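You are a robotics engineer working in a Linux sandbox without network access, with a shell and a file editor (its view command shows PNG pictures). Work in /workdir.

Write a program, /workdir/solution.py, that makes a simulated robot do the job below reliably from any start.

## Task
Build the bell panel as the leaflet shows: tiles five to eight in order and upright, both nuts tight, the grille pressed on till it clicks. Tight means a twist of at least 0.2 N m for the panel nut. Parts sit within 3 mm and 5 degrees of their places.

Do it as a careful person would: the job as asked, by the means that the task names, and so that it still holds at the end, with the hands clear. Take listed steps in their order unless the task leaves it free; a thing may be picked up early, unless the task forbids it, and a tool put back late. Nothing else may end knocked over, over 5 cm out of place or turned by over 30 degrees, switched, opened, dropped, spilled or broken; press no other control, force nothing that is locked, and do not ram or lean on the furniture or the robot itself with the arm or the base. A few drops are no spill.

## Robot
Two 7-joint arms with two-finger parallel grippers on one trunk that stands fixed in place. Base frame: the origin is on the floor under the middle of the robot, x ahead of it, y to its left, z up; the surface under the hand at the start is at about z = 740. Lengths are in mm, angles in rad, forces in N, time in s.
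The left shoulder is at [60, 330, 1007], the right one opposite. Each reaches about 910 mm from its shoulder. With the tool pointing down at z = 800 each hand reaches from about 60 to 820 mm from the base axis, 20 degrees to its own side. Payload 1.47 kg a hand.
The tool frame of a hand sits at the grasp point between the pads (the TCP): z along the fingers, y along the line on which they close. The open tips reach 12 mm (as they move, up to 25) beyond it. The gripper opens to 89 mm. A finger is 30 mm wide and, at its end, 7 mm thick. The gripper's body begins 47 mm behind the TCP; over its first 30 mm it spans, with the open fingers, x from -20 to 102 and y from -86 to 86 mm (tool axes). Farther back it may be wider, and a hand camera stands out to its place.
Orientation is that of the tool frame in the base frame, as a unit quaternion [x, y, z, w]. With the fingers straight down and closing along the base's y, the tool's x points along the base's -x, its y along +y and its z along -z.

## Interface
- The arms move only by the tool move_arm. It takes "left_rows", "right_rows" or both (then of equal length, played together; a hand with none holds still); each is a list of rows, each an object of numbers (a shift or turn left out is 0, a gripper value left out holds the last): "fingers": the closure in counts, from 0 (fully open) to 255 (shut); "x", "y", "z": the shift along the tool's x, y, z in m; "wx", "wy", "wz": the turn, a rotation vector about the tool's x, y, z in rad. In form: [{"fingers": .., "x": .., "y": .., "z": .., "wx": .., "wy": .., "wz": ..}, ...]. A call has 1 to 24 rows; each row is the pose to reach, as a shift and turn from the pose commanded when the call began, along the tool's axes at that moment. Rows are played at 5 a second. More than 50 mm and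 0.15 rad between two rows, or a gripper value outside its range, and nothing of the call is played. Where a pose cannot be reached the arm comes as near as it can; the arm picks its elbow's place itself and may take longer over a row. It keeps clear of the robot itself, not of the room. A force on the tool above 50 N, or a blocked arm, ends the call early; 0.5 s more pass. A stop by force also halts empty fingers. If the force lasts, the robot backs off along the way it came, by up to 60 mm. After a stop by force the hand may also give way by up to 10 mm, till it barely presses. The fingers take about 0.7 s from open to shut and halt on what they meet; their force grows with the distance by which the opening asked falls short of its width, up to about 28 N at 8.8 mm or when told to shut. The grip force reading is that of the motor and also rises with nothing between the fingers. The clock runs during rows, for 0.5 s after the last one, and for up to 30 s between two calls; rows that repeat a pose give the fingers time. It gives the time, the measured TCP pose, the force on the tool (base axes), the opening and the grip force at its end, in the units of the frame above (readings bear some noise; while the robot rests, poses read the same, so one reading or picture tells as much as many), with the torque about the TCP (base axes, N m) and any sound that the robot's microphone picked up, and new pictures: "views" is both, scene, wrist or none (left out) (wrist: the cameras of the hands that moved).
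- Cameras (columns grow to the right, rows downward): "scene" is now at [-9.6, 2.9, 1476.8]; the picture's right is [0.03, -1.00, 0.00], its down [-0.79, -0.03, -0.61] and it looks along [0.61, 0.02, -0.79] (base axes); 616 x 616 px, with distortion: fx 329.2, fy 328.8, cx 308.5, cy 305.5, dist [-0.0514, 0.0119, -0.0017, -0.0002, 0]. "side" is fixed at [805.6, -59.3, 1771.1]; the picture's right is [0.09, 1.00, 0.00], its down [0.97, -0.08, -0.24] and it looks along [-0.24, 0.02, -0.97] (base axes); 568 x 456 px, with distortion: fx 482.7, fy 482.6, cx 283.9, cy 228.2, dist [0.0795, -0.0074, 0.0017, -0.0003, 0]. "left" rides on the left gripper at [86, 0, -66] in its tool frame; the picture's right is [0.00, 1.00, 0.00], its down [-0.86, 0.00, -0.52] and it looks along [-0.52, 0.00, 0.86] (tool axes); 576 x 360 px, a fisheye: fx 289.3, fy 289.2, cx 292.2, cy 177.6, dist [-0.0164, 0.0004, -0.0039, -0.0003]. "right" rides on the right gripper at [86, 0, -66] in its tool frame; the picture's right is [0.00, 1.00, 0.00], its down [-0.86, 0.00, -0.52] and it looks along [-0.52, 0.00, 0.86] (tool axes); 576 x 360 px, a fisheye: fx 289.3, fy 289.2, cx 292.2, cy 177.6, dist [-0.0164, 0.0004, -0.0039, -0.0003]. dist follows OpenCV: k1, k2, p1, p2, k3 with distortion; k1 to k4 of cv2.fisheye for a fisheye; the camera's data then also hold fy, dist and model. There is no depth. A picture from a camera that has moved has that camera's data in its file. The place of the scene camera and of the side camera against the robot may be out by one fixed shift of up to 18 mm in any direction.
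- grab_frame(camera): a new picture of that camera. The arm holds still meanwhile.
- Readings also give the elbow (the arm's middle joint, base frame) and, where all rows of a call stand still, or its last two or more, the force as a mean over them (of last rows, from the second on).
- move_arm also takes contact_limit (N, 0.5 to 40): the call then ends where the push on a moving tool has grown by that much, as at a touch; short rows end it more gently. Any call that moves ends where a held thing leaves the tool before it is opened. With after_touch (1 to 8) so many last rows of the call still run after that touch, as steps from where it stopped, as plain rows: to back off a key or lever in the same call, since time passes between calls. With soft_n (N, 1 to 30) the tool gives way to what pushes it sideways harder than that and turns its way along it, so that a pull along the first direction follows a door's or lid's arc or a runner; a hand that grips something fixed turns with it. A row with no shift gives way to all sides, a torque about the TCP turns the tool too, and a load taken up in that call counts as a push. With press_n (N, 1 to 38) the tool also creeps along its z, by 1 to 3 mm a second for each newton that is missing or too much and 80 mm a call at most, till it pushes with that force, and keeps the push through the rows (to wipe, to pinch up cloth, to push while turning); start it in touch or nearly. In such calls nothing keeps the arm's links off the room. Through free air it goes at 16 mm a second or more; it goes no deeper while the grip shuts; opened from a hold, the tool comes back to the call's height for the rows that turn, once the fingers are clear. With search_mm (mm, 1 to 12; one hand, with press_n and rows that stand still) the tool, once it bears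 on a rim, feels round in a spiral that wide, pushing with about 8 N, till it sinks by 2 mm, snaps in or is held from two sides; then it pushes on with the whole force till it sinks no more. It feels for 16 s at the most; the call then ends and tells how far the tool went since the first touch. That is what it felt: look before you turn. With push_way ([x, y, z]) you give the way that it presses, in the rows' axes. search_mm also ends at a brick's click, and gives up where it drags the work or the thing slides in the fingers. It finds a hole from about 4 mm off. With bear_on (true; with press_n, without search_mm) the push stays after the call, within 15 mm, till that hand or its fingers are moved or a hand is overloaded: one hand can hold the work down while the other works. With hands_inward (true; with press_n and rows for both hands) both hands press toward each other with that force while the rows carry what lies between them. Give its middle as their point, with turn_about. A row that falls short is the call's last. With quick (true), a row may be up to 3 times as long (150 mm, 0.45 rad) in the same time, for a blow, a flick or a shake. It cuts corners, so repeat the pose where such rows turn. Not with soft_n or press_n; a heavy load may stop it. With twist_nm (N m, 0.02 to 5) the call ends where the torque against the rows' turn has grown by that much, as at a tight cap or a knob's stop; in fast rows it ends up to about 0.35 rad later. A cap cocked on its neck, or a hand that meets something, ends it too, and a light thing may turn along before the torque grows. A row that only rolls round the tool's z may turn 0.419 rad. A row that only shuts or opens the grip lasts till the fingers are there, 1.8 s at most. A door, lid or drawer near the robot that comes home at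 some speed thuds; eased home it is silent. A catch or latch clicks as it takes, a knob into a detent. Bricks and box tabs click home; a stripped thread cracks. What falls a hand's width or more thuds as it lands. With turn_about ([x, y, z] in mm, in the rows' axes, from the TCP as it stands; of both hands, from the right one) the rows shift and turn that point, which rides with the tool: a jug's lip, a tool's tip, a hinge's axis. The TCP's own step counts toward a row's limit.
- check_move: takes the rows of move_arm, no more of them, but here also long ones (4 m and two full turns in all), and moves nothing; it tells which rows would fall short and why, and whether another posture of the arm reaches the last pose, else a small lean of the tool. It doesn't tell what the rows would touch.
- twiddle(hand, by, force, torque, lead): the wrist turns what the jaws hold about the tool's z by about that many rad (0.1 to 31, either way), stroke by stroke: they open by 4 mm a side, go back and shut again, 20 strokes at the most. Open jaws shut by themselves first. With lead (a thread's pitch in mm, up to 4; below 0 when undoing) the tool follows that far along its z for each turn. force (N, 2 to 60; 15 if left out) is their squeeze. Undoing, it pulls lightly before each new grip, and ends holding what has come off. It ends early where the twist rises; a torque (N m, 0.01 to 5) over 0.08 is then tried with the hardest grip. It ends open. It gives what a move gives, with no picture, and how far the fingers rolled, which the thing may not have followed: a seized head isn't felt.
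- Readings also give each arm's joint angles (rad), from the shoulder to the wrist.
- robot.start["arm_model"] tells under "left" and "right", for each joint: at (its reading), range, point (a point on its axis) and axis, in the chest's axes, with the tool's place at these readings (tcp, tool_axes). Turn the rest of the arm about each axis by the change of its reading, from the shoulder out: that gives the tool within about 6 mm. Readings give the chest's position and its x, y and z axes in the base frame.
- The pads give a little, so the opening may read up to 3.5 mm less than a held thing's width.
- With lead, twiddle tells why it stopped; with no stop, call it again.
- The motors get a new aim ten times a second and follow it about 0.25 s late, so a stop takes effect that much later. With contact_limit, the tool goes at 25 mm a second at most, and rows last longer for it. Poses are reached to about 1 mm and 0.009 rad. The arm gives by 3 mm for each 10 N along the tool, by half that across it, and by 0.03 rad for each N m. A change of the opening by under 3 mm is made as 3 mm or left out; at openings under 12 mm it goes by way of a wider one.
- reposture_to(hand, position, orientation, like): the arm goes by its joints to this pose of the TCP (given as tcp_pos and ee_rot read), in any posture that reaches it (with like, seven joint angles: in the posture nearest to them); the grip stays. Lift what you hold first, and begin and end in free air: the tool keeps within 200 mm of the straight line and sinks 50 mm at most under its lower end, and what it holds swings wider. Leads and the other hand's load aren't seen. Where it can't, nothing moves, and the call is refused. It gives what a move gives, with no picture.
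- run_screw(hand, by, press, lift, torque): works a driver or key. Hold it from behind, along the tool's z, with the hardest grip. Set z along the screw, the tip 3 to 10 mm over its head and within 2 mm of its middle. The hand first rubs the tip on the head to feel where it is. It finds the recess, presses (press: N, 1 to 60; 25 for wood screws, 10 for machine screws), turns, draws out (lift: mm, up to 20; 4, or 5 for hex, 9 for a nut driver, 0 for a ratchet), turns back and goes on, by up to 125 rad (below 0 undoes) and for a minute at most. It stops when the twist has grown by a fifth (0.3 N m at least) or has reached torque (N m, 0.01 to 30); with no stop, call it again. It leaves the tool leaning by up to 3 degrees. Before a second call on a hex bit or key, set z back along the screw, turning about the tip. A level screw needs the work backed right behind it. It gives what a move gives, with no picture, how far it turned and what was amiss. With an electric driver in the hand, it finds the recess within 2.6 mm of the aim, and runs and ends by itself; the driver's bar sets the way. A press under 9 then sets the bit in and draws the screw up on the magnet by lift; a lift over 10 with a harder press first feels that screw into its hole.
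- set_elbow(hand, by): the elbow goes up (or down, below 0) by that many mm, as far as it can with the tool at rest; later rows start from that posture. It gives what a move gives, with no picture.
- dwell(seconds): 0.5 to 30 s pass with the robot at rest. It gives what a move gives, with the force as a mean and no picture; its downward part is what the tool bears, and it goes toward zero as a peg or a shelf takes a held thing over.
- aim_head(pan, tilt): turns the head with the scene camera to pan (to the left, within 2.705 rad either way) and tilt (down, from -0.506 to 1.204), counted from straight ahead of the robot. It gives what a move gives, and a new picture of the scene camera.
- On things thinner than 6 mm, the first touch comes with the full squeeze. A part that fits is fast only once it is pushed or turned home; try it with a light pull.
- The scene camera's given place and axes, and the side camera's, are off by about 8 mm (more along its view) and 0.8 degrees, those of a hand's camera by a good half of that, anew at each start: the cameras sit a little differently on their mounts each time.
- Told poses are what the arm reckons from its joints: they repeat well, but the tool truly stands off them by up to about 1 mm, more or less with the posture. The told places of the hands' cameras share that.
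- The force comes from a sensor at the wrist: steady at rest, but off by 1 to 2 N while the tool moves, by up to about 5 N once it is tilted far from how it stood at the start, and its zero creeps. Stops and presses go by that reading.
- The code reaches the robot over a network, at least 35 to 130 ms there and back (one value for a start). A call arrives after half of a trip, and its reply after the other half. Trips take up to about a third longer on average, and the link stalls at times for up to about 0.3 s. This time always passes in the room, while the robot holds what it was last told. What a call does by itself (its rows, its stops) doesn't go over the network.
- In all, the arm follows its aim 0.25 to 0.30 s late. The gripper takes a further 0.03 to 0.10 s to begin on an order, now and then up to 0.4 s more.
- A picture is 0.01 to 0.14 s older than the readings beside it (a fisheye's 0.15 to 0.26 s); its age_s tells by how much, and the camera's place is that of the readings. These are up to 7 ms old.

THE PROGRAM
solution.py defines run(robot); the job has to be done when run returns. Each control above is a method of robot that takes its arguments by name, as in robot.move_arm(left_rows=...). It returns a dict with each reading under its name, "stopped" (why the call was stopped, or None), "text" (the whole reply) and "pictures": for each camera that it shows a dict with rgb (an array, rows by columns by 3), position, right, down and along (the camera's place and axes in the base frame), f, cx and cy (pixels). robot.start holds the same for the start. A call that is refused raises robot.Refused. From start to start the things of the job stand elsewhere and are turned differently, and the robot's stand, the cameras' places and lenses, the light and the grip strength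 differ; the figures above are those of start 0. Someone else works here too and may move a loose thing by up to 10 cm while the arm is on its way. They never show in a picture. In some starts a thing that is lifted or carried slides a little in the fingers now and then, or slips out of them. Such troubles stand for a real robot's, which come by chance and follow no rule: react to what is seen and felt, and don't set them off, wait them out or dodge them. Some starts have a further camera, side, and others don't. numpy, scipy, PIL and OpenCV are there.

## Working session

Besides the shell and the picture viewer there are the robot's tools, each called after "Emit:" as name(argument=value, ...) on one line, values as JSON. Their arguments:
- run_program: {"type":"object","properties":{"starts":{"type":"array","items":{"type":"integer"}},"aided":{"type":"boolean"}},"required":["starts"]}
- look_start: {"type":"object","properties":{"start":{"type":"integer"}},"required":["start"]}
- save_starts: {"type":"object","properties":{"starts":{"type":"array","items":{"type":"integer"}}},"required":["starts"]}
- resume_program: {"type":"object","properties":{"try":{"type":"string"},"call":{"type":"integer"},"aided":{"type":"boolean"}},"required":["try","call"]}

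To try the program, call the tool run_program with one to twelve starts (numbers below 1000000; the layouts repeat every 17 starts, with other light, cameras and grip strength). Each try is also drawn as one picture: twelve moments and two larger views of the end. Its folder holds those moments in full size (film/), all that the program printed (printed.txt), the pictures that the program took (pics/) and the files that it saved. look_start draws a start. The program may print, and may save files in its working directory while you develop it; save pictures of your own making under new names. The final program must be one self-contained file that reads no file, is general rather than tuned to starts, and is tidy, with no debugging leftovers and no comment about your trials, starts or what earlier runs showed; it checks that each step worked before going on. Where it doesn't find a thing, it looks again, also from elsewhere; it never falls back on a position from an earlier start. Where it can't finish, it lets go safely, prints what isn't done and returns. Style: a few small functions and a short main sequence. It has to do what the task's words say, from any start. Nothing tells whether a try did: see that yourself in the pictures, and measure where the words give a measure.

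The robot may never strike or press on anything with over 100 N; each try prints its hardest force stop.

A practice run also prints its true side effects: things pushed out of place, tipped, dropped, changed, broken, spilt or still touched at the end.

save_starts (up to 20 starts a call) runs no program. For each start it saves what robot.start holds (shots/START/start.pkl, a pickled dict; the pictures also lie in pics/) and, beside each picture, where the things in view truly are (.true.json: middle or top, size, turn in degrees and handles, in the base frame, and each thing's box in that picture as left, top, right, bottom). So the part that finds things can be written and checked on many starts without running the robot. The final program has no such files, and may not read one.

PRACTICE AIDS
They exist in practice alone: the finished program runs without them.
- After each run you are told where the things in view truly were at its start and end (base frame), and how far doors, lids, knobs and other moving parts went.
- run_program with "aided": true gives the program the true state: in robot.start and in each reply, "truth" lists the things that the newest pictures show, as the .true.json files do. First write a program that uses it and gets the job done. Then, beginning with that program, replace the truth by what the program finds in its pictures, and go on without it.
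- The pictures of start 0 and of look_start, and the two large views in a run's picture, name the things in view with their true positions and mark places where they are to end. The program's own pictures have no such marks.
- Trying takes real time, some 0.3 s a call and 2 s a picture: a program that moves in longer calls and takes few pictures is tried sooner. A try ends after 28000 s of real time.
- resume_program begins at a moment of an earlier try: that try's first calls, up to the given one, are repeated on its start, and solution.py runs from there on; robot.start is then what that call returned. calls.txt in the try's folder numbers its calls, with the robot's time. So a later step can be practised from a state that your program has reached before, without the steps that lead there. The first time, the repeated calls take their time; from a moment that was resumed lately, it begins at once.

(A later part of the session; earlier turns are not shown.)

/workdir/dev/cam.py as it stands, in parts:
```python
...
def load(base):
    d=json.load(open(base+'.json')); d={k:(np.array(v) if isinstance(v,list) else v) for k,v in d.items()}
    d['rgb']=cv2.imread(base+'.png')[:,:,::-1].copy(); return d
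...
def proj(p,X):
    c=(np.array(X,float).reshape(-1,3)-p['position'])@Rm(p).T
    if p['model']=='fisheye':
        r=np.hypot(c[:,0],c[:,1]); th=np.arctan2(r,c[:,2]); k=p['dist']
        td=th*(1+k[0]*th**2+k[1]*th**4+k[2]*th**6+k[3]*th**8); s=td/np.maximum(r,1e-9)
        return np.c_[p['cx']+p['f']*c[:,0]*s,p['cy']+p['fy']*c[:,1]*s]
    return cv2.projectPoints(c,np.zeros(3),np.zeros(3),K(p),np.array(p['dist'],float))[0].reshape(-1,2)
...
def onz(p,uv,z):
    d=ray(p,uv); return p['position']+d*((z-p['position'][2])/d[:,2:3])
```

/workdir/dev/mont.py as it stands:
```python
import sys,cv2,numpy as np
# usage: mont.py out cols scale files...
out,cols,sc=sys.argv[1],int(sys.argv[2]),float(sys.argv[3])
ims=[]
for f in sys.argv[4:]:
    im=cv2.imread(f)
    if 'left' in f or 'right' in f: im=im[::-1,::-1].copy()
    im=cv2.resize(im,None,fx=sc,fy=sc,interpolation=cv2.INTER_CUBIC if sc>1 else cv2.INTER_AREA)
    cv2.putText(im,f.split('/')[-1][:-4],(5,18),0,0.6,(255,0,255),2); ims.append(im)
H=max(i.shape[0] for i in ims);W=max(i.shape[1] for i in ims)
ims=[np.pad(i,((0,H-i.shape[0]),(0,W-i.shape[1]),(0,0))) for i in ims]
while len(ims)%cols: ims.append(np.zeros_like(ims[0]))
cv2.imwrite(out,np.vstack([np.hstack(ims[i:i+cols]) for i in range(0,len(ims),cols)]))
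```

View /workdir/pics/m0.png

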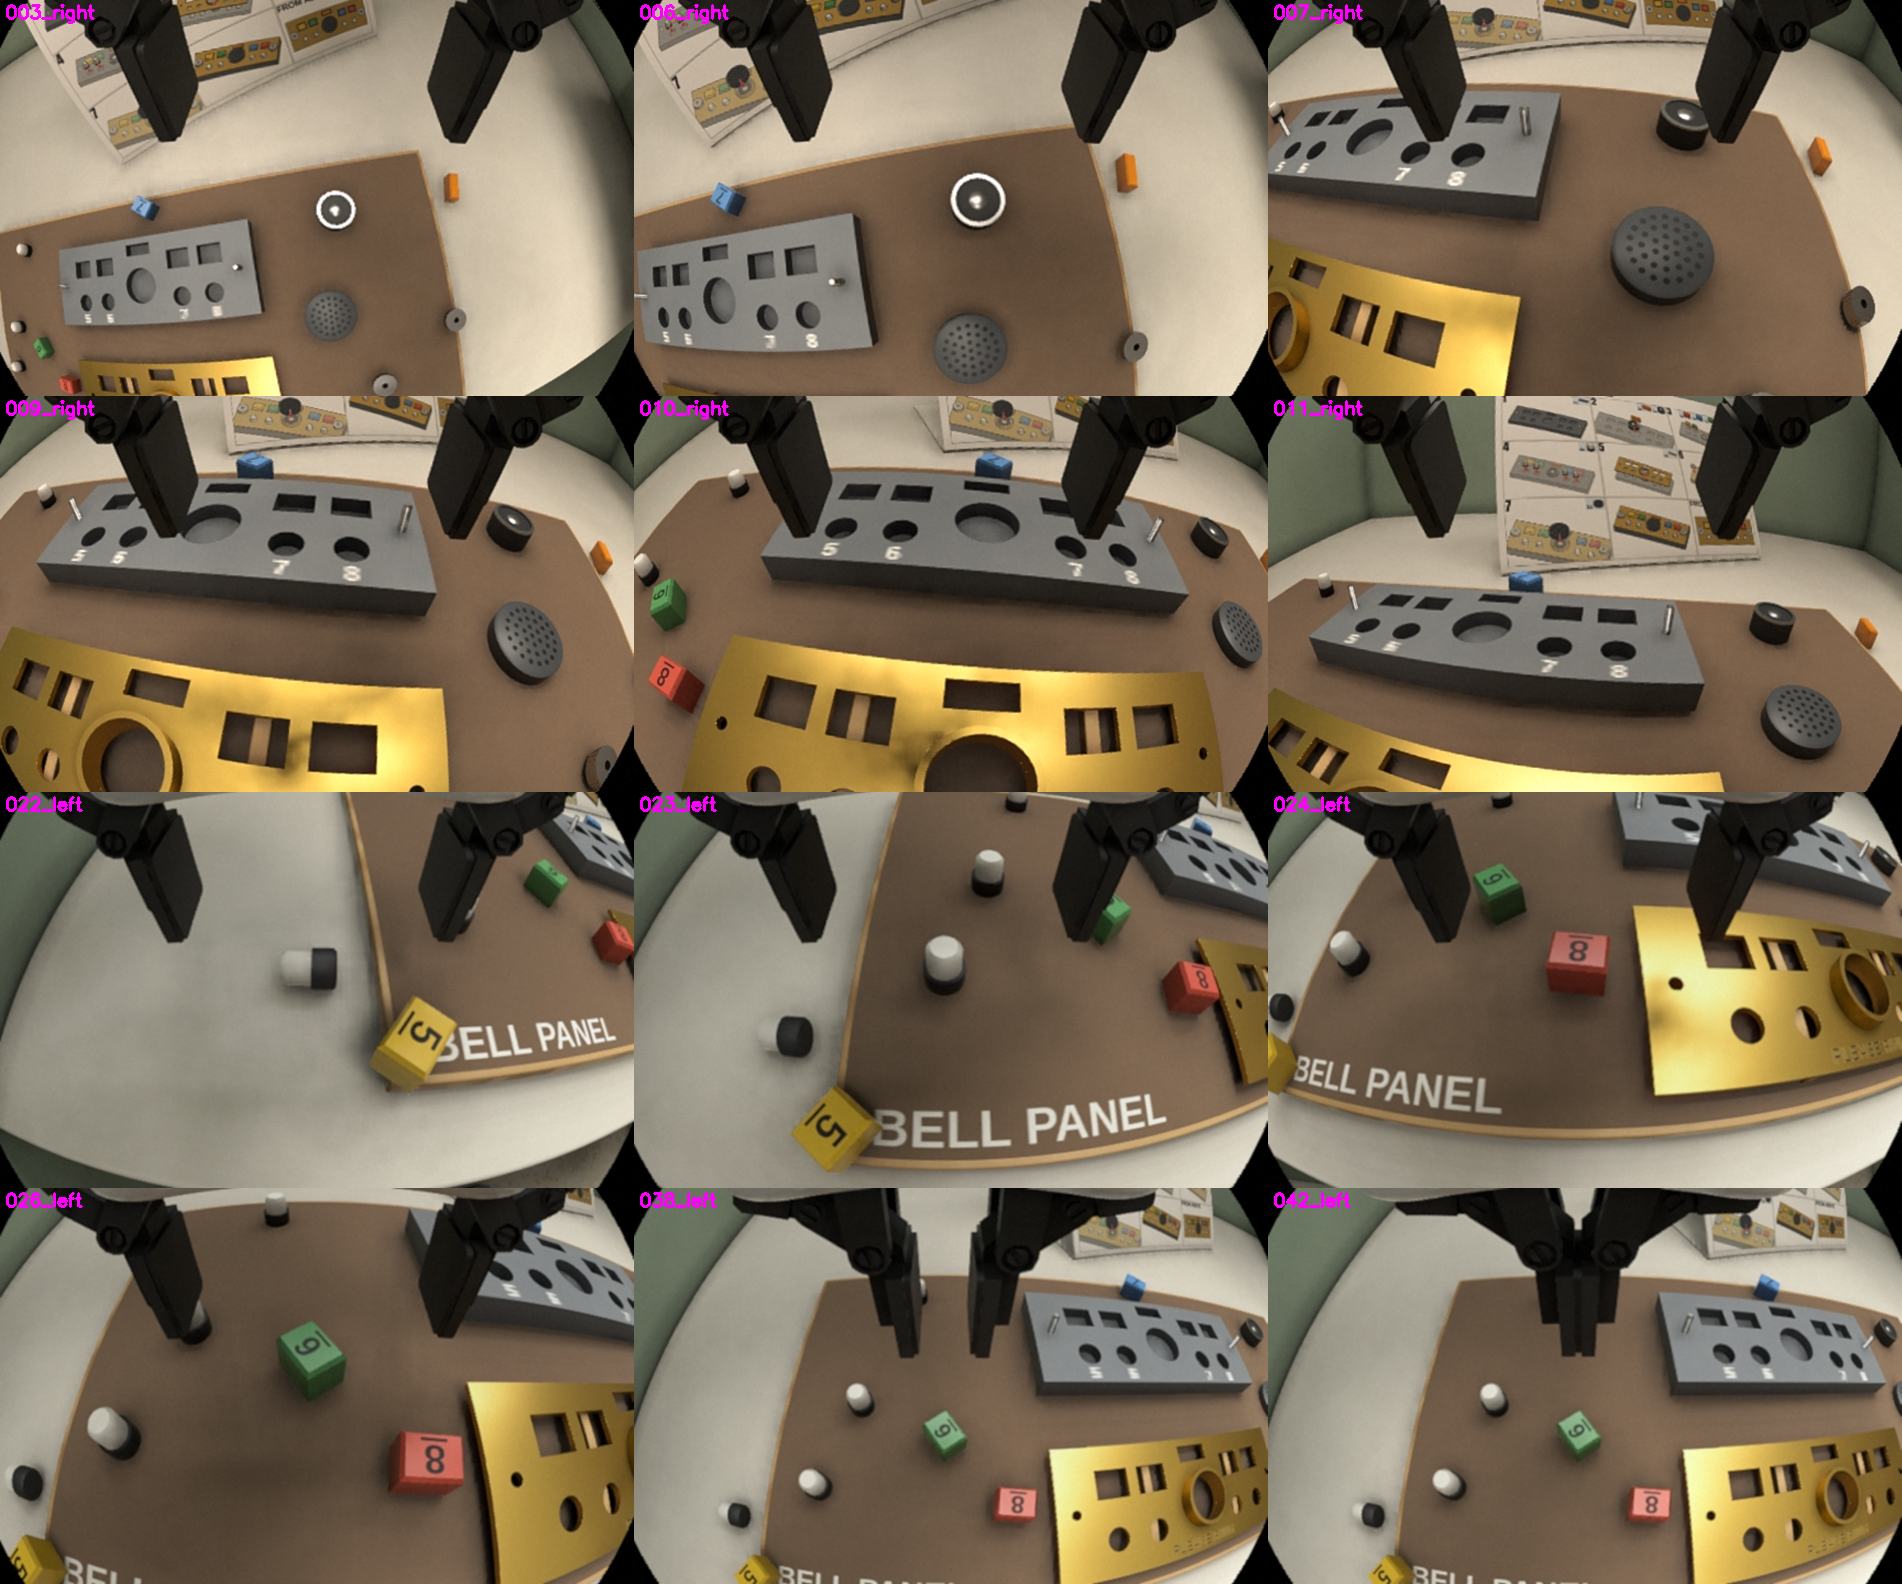

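```bash
cd /workdir; python3 - <<'E'
import json,glob
for i in range(17):
    seen={}
    for f in glob.glob(f'shots/{i}/pics/*.true.json'):
        for t in json.load(open(f))['things']: seen[t['name']]=t
    print(i,[ (k,t['centre'],t.get('size'),t.get('pivot')) for k,t in seen.items() if 'letter' in k or 'board' in k or not any(w in k for w in ('tile','button','nut','speaker','lamp','plate','case'))])
E
python3 dev/mont.py pics/m0.png 3 1.0 runs/002_start0/film/04_24s.png runs/002_start0/pics/016_right.png shots/16/pics/000_side.png shots/2/pics/000_side.png shots/2/pics/000_right.png shots/16/pics/000_right.png
```

```text
0 [('brown work board', [530.0, 0.0, 750.0], [700.0, 320.0, 20.0], None)]
1 [('brown work board', [480.0, 50.0, 750.0], [700.0, 320.0, 20.0], None)]
2 [('letter flap of flat 8', [342.0, -446.0, 1040.0], None, [475.0, -446.0, 1054.0]), ('letter box door of flat 8', [342.0, -446.0, 1007.0], None, [475.0, -445.0, 954.0])]
3 [('brown work board', [480.0, -50.0, 750.0], [700.0, 320.0, 20.0], None)]
4 [('brown work board', [430.0, -50.0, 750.0], [700.0, 320.0, 20.0], None)]
5 [('brown work board', [580.0, 50.0, 750.0], [700.0, 320.0, 20.0], None)]
6 [('brown work board', [530.0, 150.0, 750.0], [700.0, 320.0, 20.0], None)]
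7 [('brown work board', [530.0, 0.0, 750.0], [700.0, 320.0, 20.0], None)]
8 [('brown work board', [580.0, 50.0, 750.0], [700.0, 320.0, 20.0], None)]
9 [('brown work board', [480.0, 150.0, 750.0], [700.0, 320.0, 20.0], None)]
10 [('brown work board', [430.0, 50.0, 750.0], [700.0, 320.0, 20.0], None)]
11 [('brown work board', [530.0, 50.0, 750.0], [700.0, 320.0, 20.0], None)]
12 [('brown work board', [430.0, 50.0, 750.0], [700.0, 320.0, 20.0], None)]
13 [('brown work board', [430.0, 100.0, 750.0], [700.0, 320.0, 20.0], None)]
14 [('brown work board', [480.0, -50.0, 750.0], [700.0, 320.0, 20.0], None)]
15 [('brown work board', [580.0, 100.0, 750.0], [700.0, 320.0, 20.0], None)]
16 [('letter flap of flat 8', [442.0, -596.0, 1040.0], None, [575.0, -596.0, 1054.0]), ('letter box door of flat 8', [442.0, -596.0, 1007.0], None, [575.0, -595.0, 954.0])]
```

View /workdir/pics/m0.png

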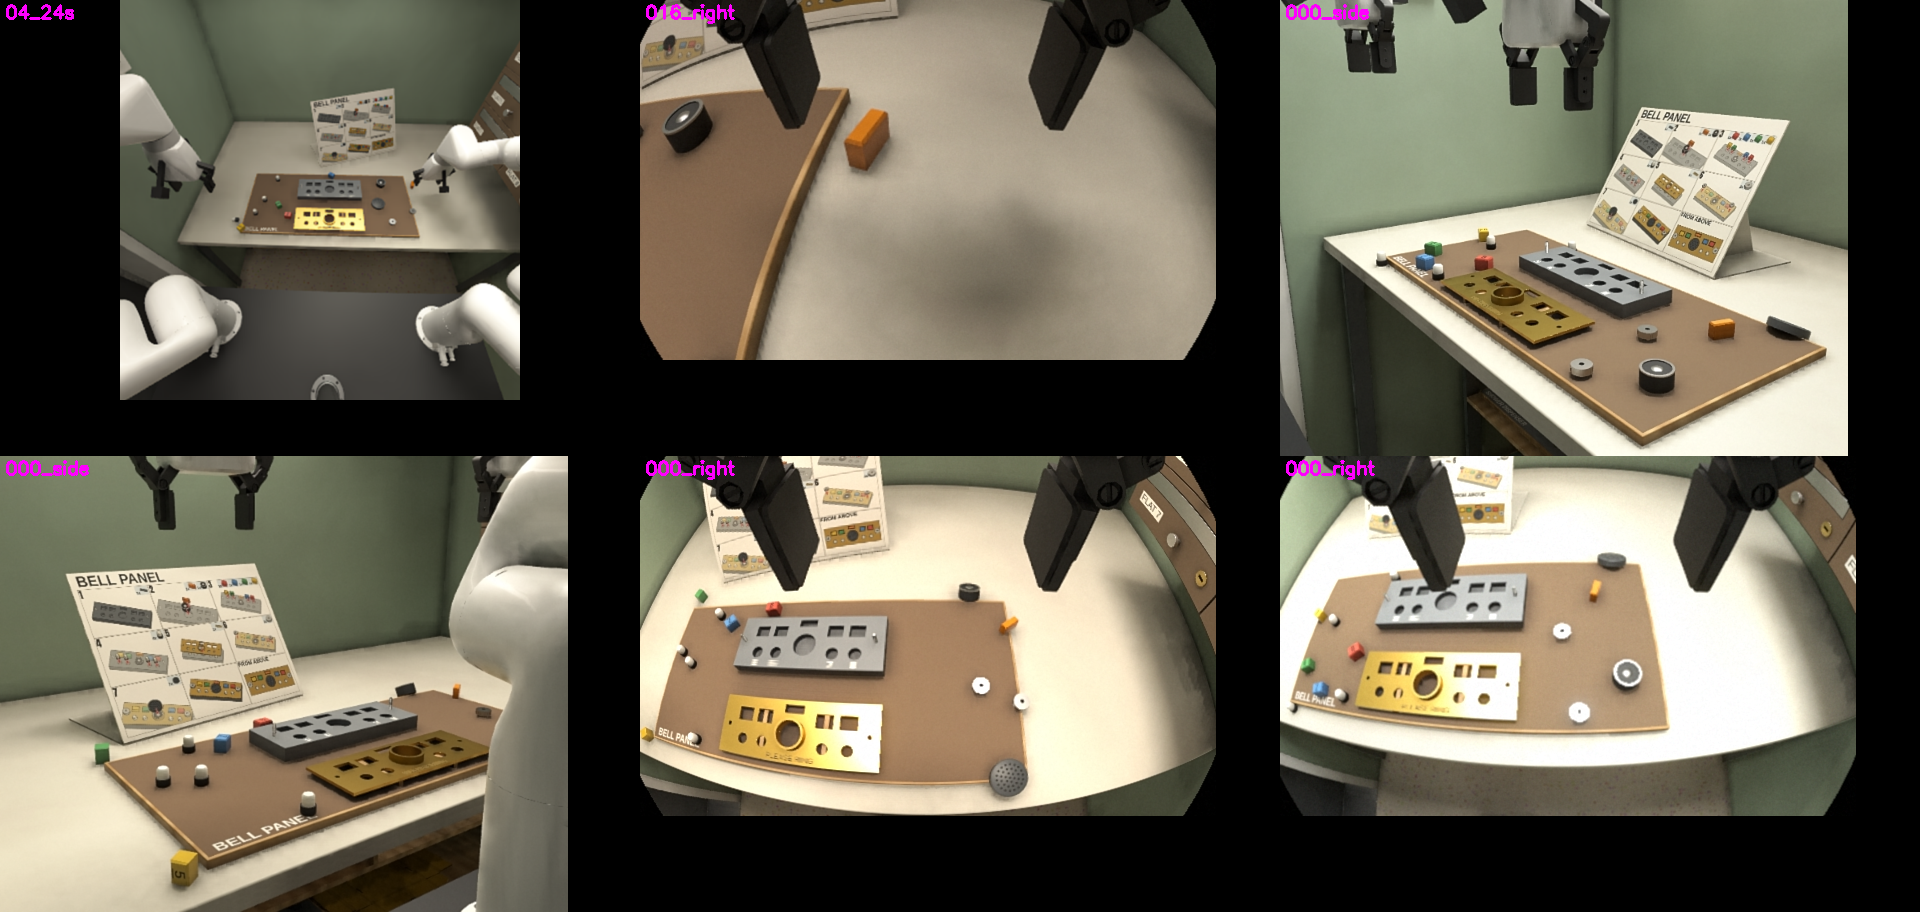

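```bash
cd /workdir/dev; cat > kin.py <<'E'
import numpy as np
from scipy.spatial.transform import Rotation as Rot
def fk(m,q,chest=(0,0,1007.)):
    R=np.eye(3);t=np.array(chest,float);pts=[];ax=[];Rs=[]
    for a,p,d in zip(m['axis'],m['point'],np.array(q)-m['at']):
        a=np.array(a)/np.linalg.norm(a);p=np.array(p)
        pts.append(R@p+t);ax.append(R@a)
        r=Rot.from_rotvec(a*d).as_matrix(); t=t+R@(p-r@p); R=R@r
    return R@m['tcp']+t,R@np.array(m['tool_axes']).T,np.array(pts),np.array(ax)
def swivel(pts,side):
    s,e,w=pts[1],pts[3],pts[4];u=(w-s)/np.linalg.norm(w-s)
    up=np.array([0,0,1.])-u*u[2];up/=np.linalg.norm(up);lat=np.cross(up,u)
    return np.degrees(np.arctan2((e-s)@lat,(e-s)@up))*(1 if side=='left' else -1)
E
python3 - <<'E'
from cam import *; from kin import *
import pickle,re
a=load('../shots/0/pics/000_scene')
print(onz(a,[(89,375),(177,187),(530,188),(615,385)],740))
s=pickle.load(open('../shots/0/start.pkl','rb'))
for l in open('../runs/002_start0/printed.txt'):
    m=re.match(r'(left|right) \[',l)
    if m:
        q=eval(re.findall(r'\[[^\]]*\]',l)[-2]); p,R,pts,ax=fk(s['arm_model'][m[1]],q); print(m[1],p.round(0),round(swivel(pts,m[1]),1),q)
ims=[]
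for i,c in ((3,'scene'),(4,'scene'),(7,'scene'),(8,'scene'),(13,'scene'),(16,'scene')):
    s=pickle.load(open(f'../shots/{i}/start.pkl','rb')); p=s['pictures'][c]; im=p['rgb'][:,:,::-1].copy()
    for side in ('left','right'):
        t,R,pts,ax=fk(s['arm_model'][side],s[side+'_joint angles']); print(i,side,swivel(pts,side).round(1),pts[3].round(0))
        uv=proj(p,np.vstack([pts,t])); cv2.polylines(im,[uv.astype(np.int32)],False,(0,0,255),1)
        for f in (0,0.25,0.5,0.75,1):
            c0=pts[3]+(pts[4]-pts[3])*f
            uv=proj(p,[c0+ax[3]*k for k in (-150,-100,-50,0,50,100,150)])
            for k,u in enumerate(uv): cv2.circle(im,tuple(u.astype(int)),2,(255,0,0) if k<3 else (0,160,0),-1)
    ims.append(im)
cv2.imwrite('../pics/m0.png',np.vstack([np.hstack(ims[:3]),np.hstack(ims[3:])]))
E
```

```text
[[ 325.67534911  559.16817435  740.        ]
 [1147.06372555  567.39047251  740.        ]
 [1195.97576767 -859.81044702  740.        ]
 [ 336.79672409 -743.12267202  740.        ]]
left [ 350.  380. 1050.] 45.7 [0.784, -0.862, -0.628, 2.335, -0.463, 1.564, -2.798]
right [ 609.  -67. 1012.] -39.7 [0.567, 0.986, -0.777, 0.496, 0.778, 2.037, -2.702]
right [ 621. -207. 1016.] -38.7 [0.586, 0.808, -0.899, 0.908, 0.646, 1.93, -3.039]
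right [623. -69. 913.] -39.0 [0.728, 0.983, -0.82, 0.888, 0.754, 1.758, -2.84]
right [ 635. -207.  917.] -31.6 [0.59, 0.829, -0.752, 1.127, 0.578, 1.663, -3.06]
right [ 523. -159.  849.] -8.0 [1.054, 0.218, -0.688, 2.239, 0.127, 0.611, -2.944]
right [516. -68. 847.] -11.1 [1.147, 0.33, -0.625, 2.1, 0.173, 0.665, -2.801]
right [508.  23. 845.] -14.3 [1.208, 0.473, -0.565, 1.897, 0.216, 0.747, -2.679]
right [512. -68. 877.] -13.5 [1.742, 0.25, -1.204, 2.424, -0.456, 0.136, -2.19]
right [363. -22. 825.] -4.8 [1.724, 0.106, -0.89, 2.449, -0.066, 0.543, -2.334]
right [ 372. -141.  828.] 13.4 [1.541, -0.269, -1.016, 2.674, -0.6, 0.574, -2.199]
right [ 585. -295.  819.] 24.7 [2.292, -0.531, -2.18, 2.105, -0.726, 0.691, -2.653]
right [ 600. -413.  815.] 23.1 [2.187, -0.55, -2.3, 2.032, -0.628, 0.668, -2.974]
right [ 471. -253.  795.] 12.7 [2.129, -0.244, -2.0, 2.531, -0.613, 0.429, -2.588]
right [ 385. -306.  783.] 15.9 [1.164, -0.291, -1.258, 2.829, -0.834, 0.365, -2.564]
right [ 364. -305.  932.] 40.3 [0.888, -0.89, -0.719, 2.724, -0.674, 1.108, -2.601]
left [427. 381. 800.] 22.8 [1.417, -0.394, -1.614, 2.562, -0.661, 0.675, -2.798]
left [458. 303. 811.] 21.8 [1.768, -0.38, -1.726, 2.464, -0.6, 0.709, -2.63]
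left [446. 165. 811.] 21.9 [2.25, -0.394, -1.857, 2.393, -0.593, 0.723, -2.304]
left [497. 213. 810.] 25.5 [2.267, -0.485, -1.986, 2.262, -0.649, 0.784, -2.414]
left [497. 211. 901.] 20.3 [1.951, -0.332, -1.616, 2.199, -0.407, 0.967, -2.569]
left [497. 211. 900.] 20.4 [1.953, -0.333, -1.618, 2.199, -0.407, 0.967, -2.569]
left [497. 211. 900.] 20.3 [1.953, -0.332, -1.618, 2.199, -0.407, 0.967, -2.569]
left [497. 211. 900.] 20.4 [1.953, -0.333, -1.618, 2.199, -0.407, 0.967, -2.569]
left [497. 211. 900.] 20.4 [1.953, -0.333, -1.618, 2.199, -0.407, 0.967, -2.569]
left [497. 211. 900.] 20.4 [1.953, -0.333, -1.618, 2.199, -0.407, 0.967, -2.569]
left [497. 211. 900.] 20.4 [1.953, -0.333, -1.618, 2.199, -0.407, 0.967, -2.569]
left [497. 211. 900.] 20.4 [1.953, -0.333, -1.618, 2.199, -0.407, 0.967, -2.569]
left [497. 211. 900.] 20.4 [1.953, -0.333, -1.618, 2.199, -0.407, 0.967, -2.569]
left [497. 211. 900.] 20.4 [1.953, -0.333, -1.618, 2.199, -0.407, 0.967, -2.569]
left [497. 211. 900.] 20.4 [1.953, -0.333, -1.618, 2.199, -0.407, 0.967, -2.569]
left [497. 211. 900.] 20.4 [1.953, -0.333, -1.618, 2.199, -0.407, 0.967, -2.569]
left [497. 211. 900.] 20.4 [1.953, -0.333, -1.618, 2.199, -0.407, 0.967, -2.569]
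left [497. 211. 900.] 20.4 [1.953, -0.333, -1.618, 2.199, -0.407, 0.967, -2.569]
3 left 5.8 [  38.  365. 1302.]
3 right 26.8 [  85. -438. 1283.]
4 left 4.0 [  54.  351. 1304.]
4 right 26.9 [  90. -434. 1284.]
7 left 36.0 [  31.  483. 1261.]
7 right 25.2 [  92. -424. 1288.]
8 left 36.2 [  89.  465. 1270.]
8 right 0.0 [  86. -315. 1303.]
13 left -31.0 [  94.  221. 1282.]
13 right 2.3 [ 148. -262. 1283.]
16 left 16.6 [  32.  421. 1289.]
16 right 32.4 [  77. -457. 1276.]
```

View /workdir/pics/m0.png

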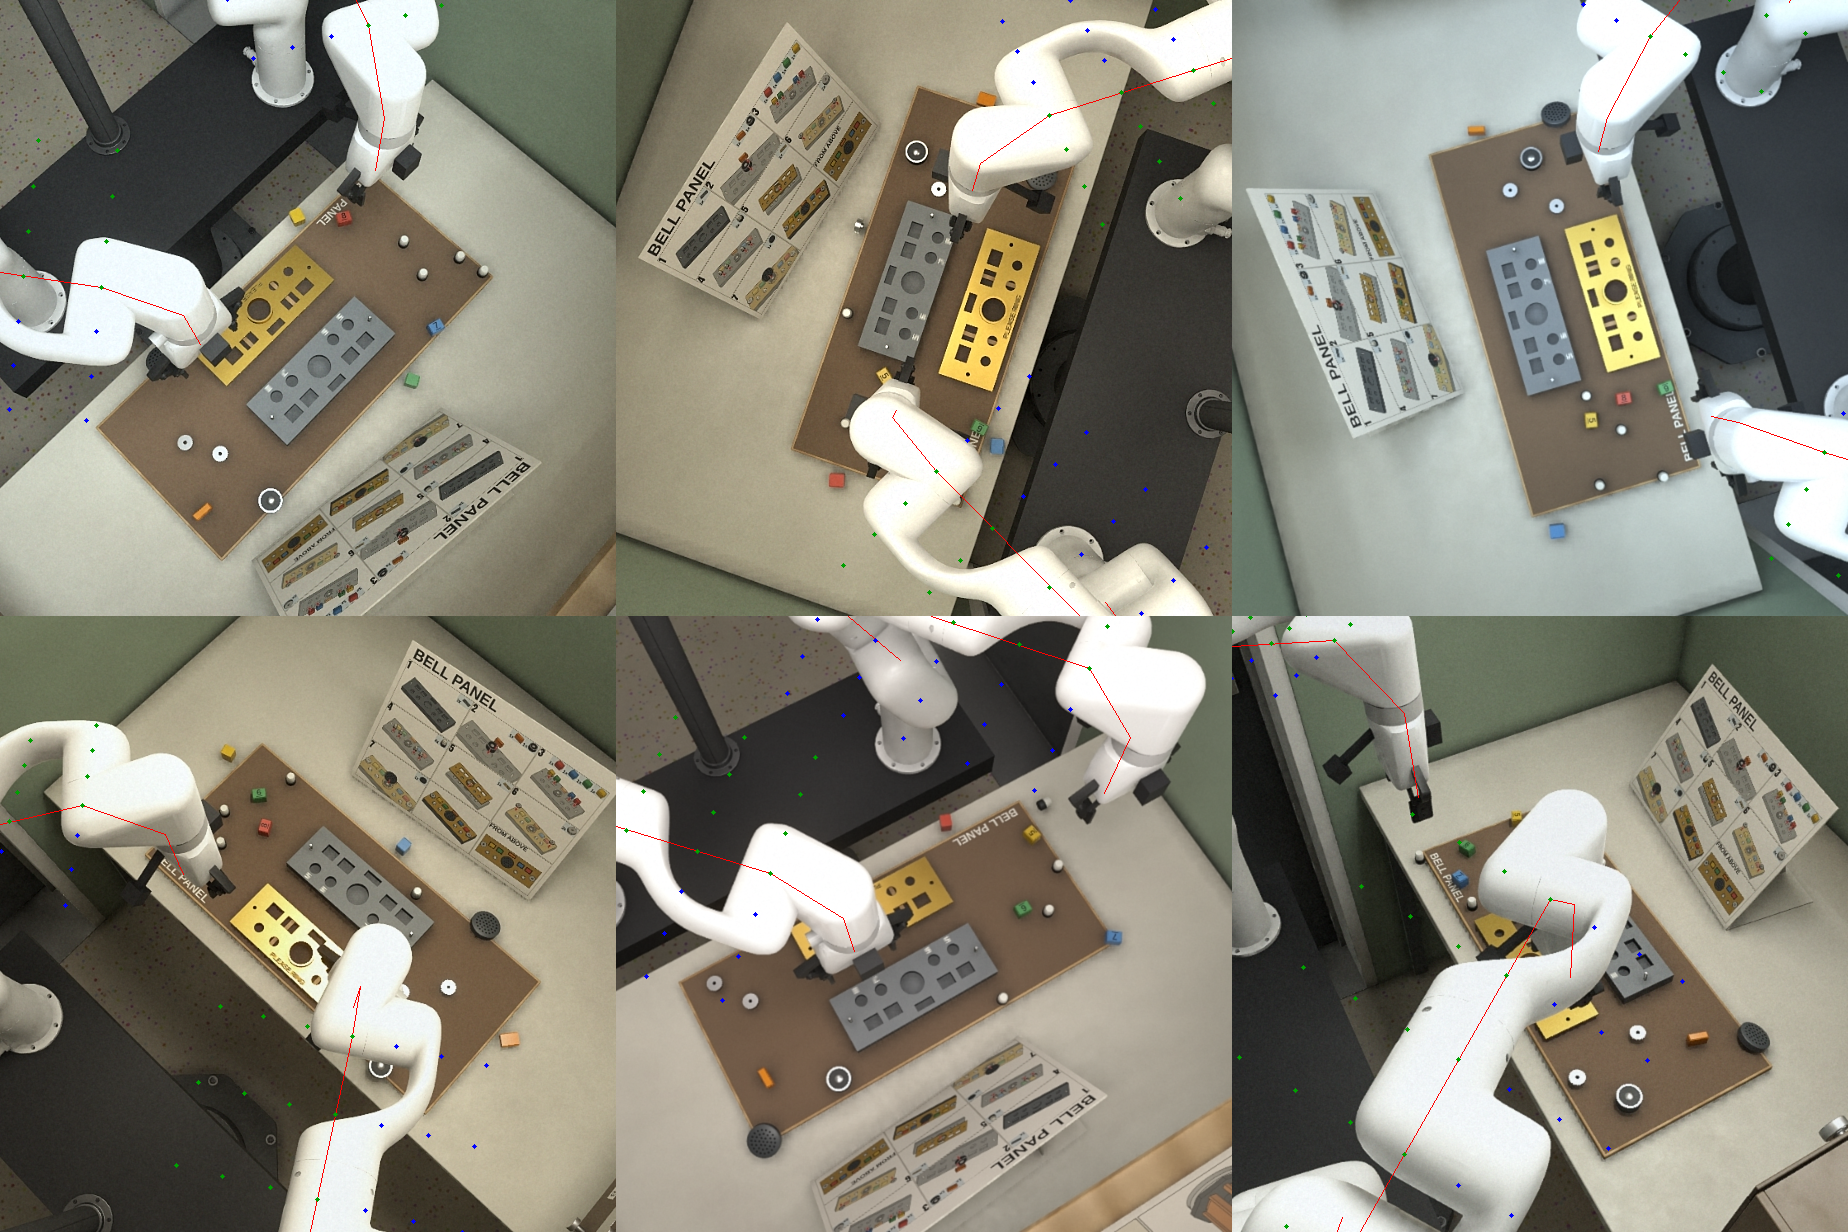

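```bash
cd /workdir; cat > dev/mot.py <<'E'
import numpy as np, cv2, time
from scipy.spatial.transform import Rotation as Rot
def rot(v): return cv2.Rodrigues(np.asarray(v,float))[0]
def rotvec(R): return Rot.from_matrix(R).as_rotvec()
def down(yaw=0.0, pitch=0.0):
    return rot([0,0,np.radians(yaw)])@np.diag([-1.,1,-1])@rot([0,np.radians(pitch),0])
class Arm:
    def __init__(s,robot,side):
        s.robot,s.side=robot,side; s.r=robot.start; s.m=robot.start['arm_model'][side]
        s.chest=np.array(robot.start['chest position']); s.sign=1 if side=='left' else -1
    @property
    def p(s): return np.array(s.r[s.side+'_tcp_pos'])
    @property
    def R(s): return Rot.from_quat(s.r[s.side+'_ee_rot']).as_matrix()
    @property
    def q(s): return np.array(s.r[s.side+'_joint angles'])
    def fk(s,q):
        m=s.m;R=np.eye(3);t=s.chest.copy();pts=[];ax=[]
        for a,p,d in zip(np.array(m['axis']),np.array(m['point']),np.array(q)-m['at']):
            pts.append(R@p+t);ax.append(R@a); r=rot(a*d); t=t+R@(p-r@p); R=R@r
        return R@m['tcp']+t,R@np.array(m['tool_axes']).T,np.array(pts),np.array(ax)
    def ik(s,p,R):
        p=np.array(p,float); w=p-247*R[:,2]-s.chest-s.m['point'][0]
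        az=np.arctan2(w[1],w[0]); roll=np.arctan2(R[1,0],R[0,0])-az
        q=np.array([-s.sign*az,0.1,0,2.0,0,0.9,s.sign*((roll+np.pi)%(2*np.pi)-np.pi)])
        for it in range(60):
            t,Rq,pts,ax=s.fk(q); e=np.r_[(p-t)/200,rotvec(R@Rq.T)]
            if np.linalg.norm(e)<1e-3: break
            J=np.c_[np.cross(ax,t-pts)/200,ax].T; J[:,2]=0
            dq=J.T@np.linalg.solve(J@J.T+1e-3*np.eye(6),e); q+=dq*min(1,0.4/np.abs(dq).max())
        else: return None
        q[6]=(q[6]+np.pi)%(2*np.pi)-np.pi
        return q
    def jump(s,p,R):
        q=s.ik(p,R); t0=time.time();c0=s.r['clock']
        if q is None: print('no ik',p); return
        try: s.r=s.robot.reposture_to(hand=s.side,position=[float(v) for v in p],orientation=Rot.from_matrix(R).as_quat().tolist(),like=q.tolist())
        except s.robot.Refused as e: print('REFUSED',p,q.round(2),e); return
        print('jump',s.side,p,'err',(s.p-p).round(2),rotvec(s.R@R.T).round(4),s.r['stopped'],'clock',s.r['clock'],'real %.1f'%(time.time()-t0),q.round(2),(s.q-q).round(2))
        return s.r
    def rows(s,p,R,fingers=None,hold=1,step=40):
        d=s.R.T@(np.array(p,float)-s.p); w=rotvec(s.R.T@(s.R if R is None else R))
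        n=max(1,int(np.ceil(max(np.linalg.norm(d)/step,np.linalg.norm(w)/0.14))))
        rows=[]
        for i in list(range(1,n+1))+[n]*hold:
            row=dict(zip(('x','y','z','wx','wy','wz'),map(float,[*(d*i/n/1000),*(w*i/n)])))
            if fingers is not None: row['fingers']=fingers
            rows.append(row)
        return rows
    def go(s,p,R=None,fingers=None,hold=1,step=40,**kw):
        t0=time.time()
        s.r=s.robot.move_arm(**{s.side+'_rows':s.rows(p,R,fingers,hold,step)},**kw)
        print('go',s.side,np.round(p,1),'err',(s.p-p).round(2),None if R is None else rotvec(s.R@R.T).round(4),s.r['stopped'],'clock',s.r['clock'],'real %.1f'%(time.time()-t0),s.q.round(2),s.r[s.side+'_contact_force'],s.r[s.side+'_opening'])
        return s.r
    def view(s,target,yaw,pitch,dist):
        R=down(yaw,pitch); along=R@np.array([-0.5173,0,0.8558]); aim=R@rot([0,0.17,0])@np.array([-0.5173,0,0.8558])
        p=np.array(target)-aim*dist-R@np.array([86,0,-66.])
        if s.jump(p.round(1),R) is None: return
        t0=time.time(); s.robot.dwell(seconds=0.5); t1=time.time(); s.r=s.robot.grab_frame(camera=s.side); print('   view',target,yaw,pitch,dist,'real',round(t1-t0,1),round(time.time()-t1,1),s.p,s.r['clock']); return s.r
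E
cat > solution.py <<'E'
import sys; sys.path.insert(0,'/workdir/dev')
from mot import *
def run(robot):
    L,R=Arm(robot,'left'),Arm(robot,'right')
    L.jump([300,300,1000],down(60)); print(L.r['text'])
    R.jump([450,-150,950],down(0))
    print(robot.check_move(right_rows=[dict(x=-0.4)]))
    for yaw in (0,45,90,135,180,-135,-90,-45):
        R.view([585,0,772],yaw,0,190)
    for yaw in (0,90,180,-90):
        R.view([435,0,765],yaw,0,190)
    R.view([585,0,772],0,21,220)
    R.view([435,0,765],0,21,220)
    R.view([435,0,765],0,21,260)
    for y in (80,-80):
        R.view([585,y,772],180,21,130)
        R.view([435,y,765],180,21,130)
    for t in ([830,0,930],[850,-100,930],[880,-220,930],[790,-20,820],[820,-140,820],[850,-260,820]):
        R.view(t,-15,-35,240)
    R.jump([450,-150,950],down(0))
    R.jump([500,-150,850],down(90))
    p=R.p
    for i in range(8):
        R.r=robot.move_arm(right_rows=[dict(x=0.0003),dict(x=0.0003)]); print((R.p-p).round(2))
    for i in range(8):
        R.r=robot.move_arm(right_rows=[dict(x=-0.0003),dict(x=-0.0003)]); print((R.p-p).round(2))
    for i in range(3): R.go([520,-170,840],down(90))
    for i in range(3): R.go([520,-170,820],down(90))
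    R.jump([300,-300,1000],down(-60))
E
```

```text
(no output)
```

Emit:
run_program(starts=[0])

```text
start 0: the program crashed; ended at 7 s after 6 calls; force stops 0; side effects: none; picture: runs/003_start0/film.png
truly, at the start (base frame, mm): door speaker middle [629.0, -231.0, 763.0], turned 46.0 degrees; panel lamp middle [634.0, -379.0, 752.0], turned 165.0 degrees; flat five tile middle [383.0, 343.0, 763.0], turned 142.0 degrees; bell button middle [526.0, 277.0, 765.0], turned -151.0 degrees; flat six tile middle [497.0, 212.0, 763.0], turned 34.0 degrees; bell button middle [458.0, 303.0, 765.0], turned -175.0 degrees; flat seven tile middle [672.0, -8.0, 763.0], turned 57.0 degrees; bell button middle [427.0, 382.0, 750.0], turned 178.0 degrees; flat eight tile middle [446.0, 166.0, 763.0], turned 83.0 degrees; bell button middle [646.0, 239.0, 765.0], turned 13.0 degrees; bell face plate middle [435.0, 0.0, 768.0], turned -90.0 degrees; panel nut middle [428.0, -250.0, 758.0], turned 131.0 degrees; panel nut middle [481.0, -343.0, 758.0], turned -72.0 degrees; speaker grille middle [519.0, -206.0, 758.0], turned 178.0 degrees; brown work board middle [530.0, 0.0, 750.0], turned -90.0 degrees; bell panel case middle [585.0, 0.0, 774.0], turned -90.0 degrees
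truly, at the end (base frame, mm): door speaker middle [629.0, -231.0, 763.0], turned 46.0 degrees; panel lamp middle [634.0, -379.0, 752.0], turned 165.0 degrees; flat five tile middle [383.0, 343.0, 763.0], turned 142.0 degrees; bell button middle [526.0, 277.0, 765.0], turned -151.0 degrees; flat six tile middle [497.0, 212.0, 763.0], turned 34.0 degrees; bell button middle [458.0, 303.0, 765.0], turned -175.0 degrees; flat seven tile middle [672.0, -8.0, 763.0], turned 57.0 degrees; bell button middle [427.0, 382.0, 750.0], turned 178.0 degrees; flat eight tile middle [446.0, 166.0, 763.0], turned 83.0 degrees; bell button middle [646.0, 239.0, 765.0], turned 13.0 degrees; bell face plate middle [435.0, 0.0, 768.0], turned -90.0 degrees; panel nut middle [428.0, -250.0, 758.0], turned 131.0 degrees; panel nut middle [481.0, -343.0, 758.0], turned -72.0 degrees; speaker grille middle [519.0, -206.0, 758.0], turned 178.0 degrees; bell panel case middle [585.0, 0.0, 774.0], turned -90.0 degrees; brown work board middle [530.0, 0.0, 750.0], turned -90.0 degrees
    1.37 -1.97] [-0.01  0.    0.01 -0.    0.    0.   -0.  ]
clock: 1.9
left_tcp_pos: [300.0, 300.5, 999.8]
left_ee_rot: [-0.501, 0.866, 0.001, 0.0]
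left_contact_force: [-0.3, 0.1, 0.3]
left_ft_torque: [-0.02, -0.05, 0.0]
left_opening: 88.8
left_finger_force: 0.1
left_joint angles: [0.113, -0.846, 0.009, 2.623, 0.005, 1.367, -1.974]
left_elbow: [-124.1, 349.9, 1240.2]
right_tcp_pos: [425.2, -182.2, 1038.0]
right_ee_rot: [-0.001, 1.0, 0.0, 0.0]
right_contact_force: [-0.1, 0.0, 0.0]
right_ft_torque: [0.0, -0.01, 0.0]
right_opening: 88.8
right_finger_force: 0.1
right_joint angles: [1.424, -0.48, -0.852, 2.119, -0.361, 1.367, -2.433]
right_elbow: [83.9, -439.1, 1283.1]
chest position: [-0.1, -0.0, 1007.1]
chest axes: [[1.0, 0.0001, 0.0], [-0.0001, 1.0, 0.0], [0.0, 0.0, 1.0]]
head pan, tilt: [0.031, 0.909]
jump right [450, -150, 950] err [-0.3  0.2 -0.4] [-0.002  0.     0.004] None clock 3.8 real 1.3 [ 0.43 -0.11  0.    2.22 -0.    1.04 -2.71] [ 0.01 -0.   -0.01  0.   -0.    0.    0.  ]
{'stopped': None, 'text': 'right hand would fall short: row 1 (row 1: the arm is stretched; short by 117.0 mm and 0.0 rad; no clear posture reaches the last pose from here)', 'right hand would fall short': 'row 1 (row 1: the arm is stretched; short by 117.0 mm and 0.0 rad; no clear posture reaches the last pose from here)', 'pictures': {}}
jump right [601.6   0.  882.9] err [-0.3 -1.  -0.7] [-0.002  0.002 -0.002] None clock 6.3 real 1.7 [ 0.55  0.64  0.    1.39 -0.    1.11 -2.59] [ 0. -0. -0.  0.  0.  0. -0.]
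Traceback (most recent call last):
  File "solution.py", line 9, in run
    R.view([585,0,772],yaw,0,190)
    ~~~~~~^^^^^^^^^^^^^^^^^^^^^^^
  File "/workdir/dev/mot.py", line 59, in view
    t0=time.time(); s.robot.dwell(seconds=0.5); t1=time.time(); s.r=s.robot.grab_frame(camera=s.side); print('   view',target,yaw,pitch,dist,'real',round(t1-t0,1),round(time.time()-t1,1),s.p,s.r['clock']); return s.r
                                                                                                                                                                                           ^^^
  File "/workdir/dev/mot.py", line 12, in p
    def p(s): return np.array(s.r[s.side+'_tcp_pos'])
                              ~~~^^^^^^^^^^^^^^^^^^^
KeyError: 'right_tcp_pos'
```

```bash
cd /workdir; sed -i 's/s.r=s.robot.grab_frame(camera=s.side); print/r=s.robot.grab_frame(camera=s.side); print/; s/s.p,s.r\[.clock.\]); return s.r$/s.p,s.r["clock"],r["text"][:80]); return r/' dev/mot.py; tail -2 dev/mot.py
```

```text
        if s.jump(p.round(1),R) is None: return
        t0=time.time(); s.robot.dwell(seconds=0.5); t1=time.time(); r=s.robot.grab_frame(camera=s.side); print('   view',target,yaw,pitch,dist,'real',round(t1-t0,1),round(time.time()-t1,1),s.p,s.r["clock"],r["text"][:80]); return r
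```

Emit:
run_program(starts=[0], aided=true)

```text
start 0: the program ran to its end; ended at 124 s after 100 calls; force stops 0; side effects: none; picture: runs/004_start0/film.png
truly, at the start (base frame, mm): door speaker middle [629.0, -231.0, 763.0], turned 46.0 degrees; panel lamp middle [634.0, -379.0, 752.0], turned 165.0 degrees; flat five tile middle [383.0, 343.0, 763.0], turned 142.0 degrees; bell button middle [526.0, 277.0, 765.0], turned -151.0 degrees; flat six tile middle [497.0, 212.0, 763.0], turned 34.0 degrees; bell button middle [458.0, 303.0, 765.0], turned -175.0 degrees; flat seven tile middle [672.0, -8.0, 763.0], turned 57.0 degrees; bell button middle [427.0, 382.0, 750.0], turned 178.0 degrees; flat eight tile middle [446.0, 166.0, 763.0], turned 83.0 degrees; bell button middle [646.0, 239.0, 765.0], turned 13.0 degrees; bell face plate middle [435.0, 0.0, 768.0], turned -90.0 degrees; panel nut middle [428.0, -250.0, 758.0], turned 131.0 degrees; panel nut middle [481.0, -343.0, 758.0], turned -72.0 degrees; speaker grille middle [519.0, -206.0, 758.0], turned 178.0 degrees; brown work board middle [530.0, 0.0, 750.0], turned -90.0 degrees; bell panel case middle [585.0, 0.0, 774.0], turned -90.0 degrees
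truly, at the end (base frame, mm): door speaker middle [629.0, -231.0, 763.0], turned 46.0 degrees; panel lamp middle [634.0, -379.0, 752.0], turned 165.0 degrees; flat five tile middle [383.0, 343.0, 763.0], turned 142.0 degrees; bell button middle [526.0, 277.0, 765.0], turned -151.0 degrees; flat six tile middle [497.0, 212.0, 763.0], turned 34.0 degrees; bell button middle [458.0, 303.0, 765.0], turned -175.0 degrees; flat seven tile middle [672.0, -8.0, 763.0], turned 57.0 degrees; bell button middle [427.0, 382.0, 750.0], turned 178.0 degrees; flat eight tile middle [446.0, 166.0, 763.0], turned 83.0 degrees; bell button middle [646.0, 239.0, 765.0], turned 13.0 degrees; bell face plate middle [435.0, 0.0, 768.0], turned -90.0 degrees; panel nut middle [428.0, -250.0, 758.0], turned 131.0 degrees; panel nut middle [481.0, -343.0, 758.0], turned -72.0 degrees; speaker grille middle [519.0, -206.0, 758.0], turned 178.0 degrees; letter box door of flat 8 middle [392.0, -596.0, 1007.0], turned to 0.0 degrees (shut 0.0, open 88.0); letter box lock of flat 5 middle [562.0, -610.0, 1115.0], turned to 0.0 degrees (shut 0.0, open 90.0)
truly, parts that move: letter box door of flat 8 turns from 0 (shut) to 88 (open) degrees: 0 at the start, 0 to 0 on the way, 0 at the end; letter flap of flat 8 turns from 0 (shut) to 80 (open) degrees: -0 at the start, -0 to -0 on the way, -0 at the end; letter box lock of flat 5 turns from 0 (shut) to 90 (open) degrees: 0 at the start, 0 to 0 on the way, 0 at the end
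0.8  -1.92] [ 0.01  0.   -0.01 -0.    0.01  0.    0.  ]
   view [790, -20, 820] -15 -35 240 real 0.7 0.6 [701.3   4.6 947.4] 82.1 taken
jump right [ 731.5 -116.3  948. ] err [-0.5  0.   0.9] [ 0.0062 -0.0028  0.0009] None clock 84.2 real 0.7 [ 0.38  0.52  0.    1.58 -0.62  0.62 -2.07] [ 0.01 -0.   -0.01  0.01  0.01 -0.01 -0.  ]
   view [820, -140, 820] -15 -35 240 real 0.7 0.5 [ 731.  -116.3  948.9] 84.2 taken
jump right [ 761.5 -236.3  948. ] err [-0.1  2.6 -0.4] [ 0.0046 -0.0007  0.0002] None clock 87.2 real 1.2 [ 0.17  0.5   0.    1.64 -0.53  0.5  -2.31] [-0.01  0.    0.01 -0.   -0.01  0.    0.01]
   view [850, -260, 820] -15 -35 240 real 0.9 0.5 [ 761.4 -233.7  947.6] 87.2 taken
jump right [450, -150, 950] err [0.8 0.3 0. ] [ 0.004 -0.002 -0.004] None clock 90.6 real 1.5 [ 0.43 -0.11  0.    2.22 -0.    1.04 -2.71] [-0.07  0.    0.07  0.    0.01 -0.   -0.  ]
jump right [500, -150, 850] err [ 0.4 -0.3 -0.5] [-0.0028  0.      0.0028] None clock 96.6 real 3.4 [ 0.39  0.18  0.    2.18 -0.    0.78  1.96] [ 0.01  0.   -0.01 -0.    0.    0.   -0.  ]
[0.2 0.1 0.3]
[0.2 0.1 0.3]
[ 0.5 -0.9  0.5]
[ 0.5 -0.8  0.5]
[ 0.5 -0.8  0.5]
[ 0.5 -2.2  0.2]
[ 0.5 -2.1  0.2]
[ 0.5 -2.1  0.2]
[ 0.5 -2.1  0.2]
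[ 0.5 -2.1  0.2]
[ 0.3 -0.6  0.4]
[ 0.3 -0.7  0.4]
[ 0.3 -0.7  0.4]
[ 0.3 -0.7  0.4]
[0.5 0.2 0.5]
[0.5 0.1 0.5]
go right [ 520 -170  840] err [-0.1  0.4 -0.5] [-0.0028  0.     -0.0028] None clock 113.5 real 0.5 [ 0.37  0.23 -0.03  2.15  0.01  0.76  1.9 ] [0.1, -0.2, 0.0] 88.8
go right [ 520 -170  840] err [-0.3 -0.5  0.1] [ 0.0057 -0.     -0.0028] None clock 114.5 real 0.5 [ 0.36  0.23 -0.03  2.15  0.02  0.76  1.89] [0.2, -0.1, 0.1] 88.8
go right [ 520 -170  840] err [-0.4  0.3  0. ] [-0.0028  0.      0.0057] None clock 115.5 real 0.7 [ 0.37  0.23 -0.03  2.15  0.01  0.76  1.9 ] [0.0, 0.0, 0.1] 88.8
go right [ 520 -170  820] err [ 0.6 -0.1  0. ] [-0.0028  0.     -0.0028] None clock 116.7 real 0.6 [ 0.37  0.27 -0.03  2.16  0.01  0.71  1.9 ] [0.1, -0.2, 0.0] 88.8
go right [ 520 -170  820] err [ 0.7 -0.1  0.2] [ 0.0071  0.0014 -0.0028] None clock 117.7 real 0.5 [ 0.36  0.27 -0.03  2.16  0.02  0.71  1.89] [0.1, -0.1, 0.0] 88.8
go right [ 520 -170  820] err [-0.4  0.1  0.2] [-0.0028  0.      0.0057] None clock 118.7 real 0.5 [ 0.37  0.27 -0.03  2.16  0.01  0.71  1.89] [0.1, 0.1, 0.1] 88.8
jump right [300, -300, 1000] err [ 0.3 -0.2 -0.1] [ 0.0017 -0.001  -0.0018] None clock 123.8 real 2.7 [ 0.12 -0.85  0.    2.62 -0.    1.37 -1.97] [-0.01  0.    0.   -0.    0.01 -0.   -0.01]
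```

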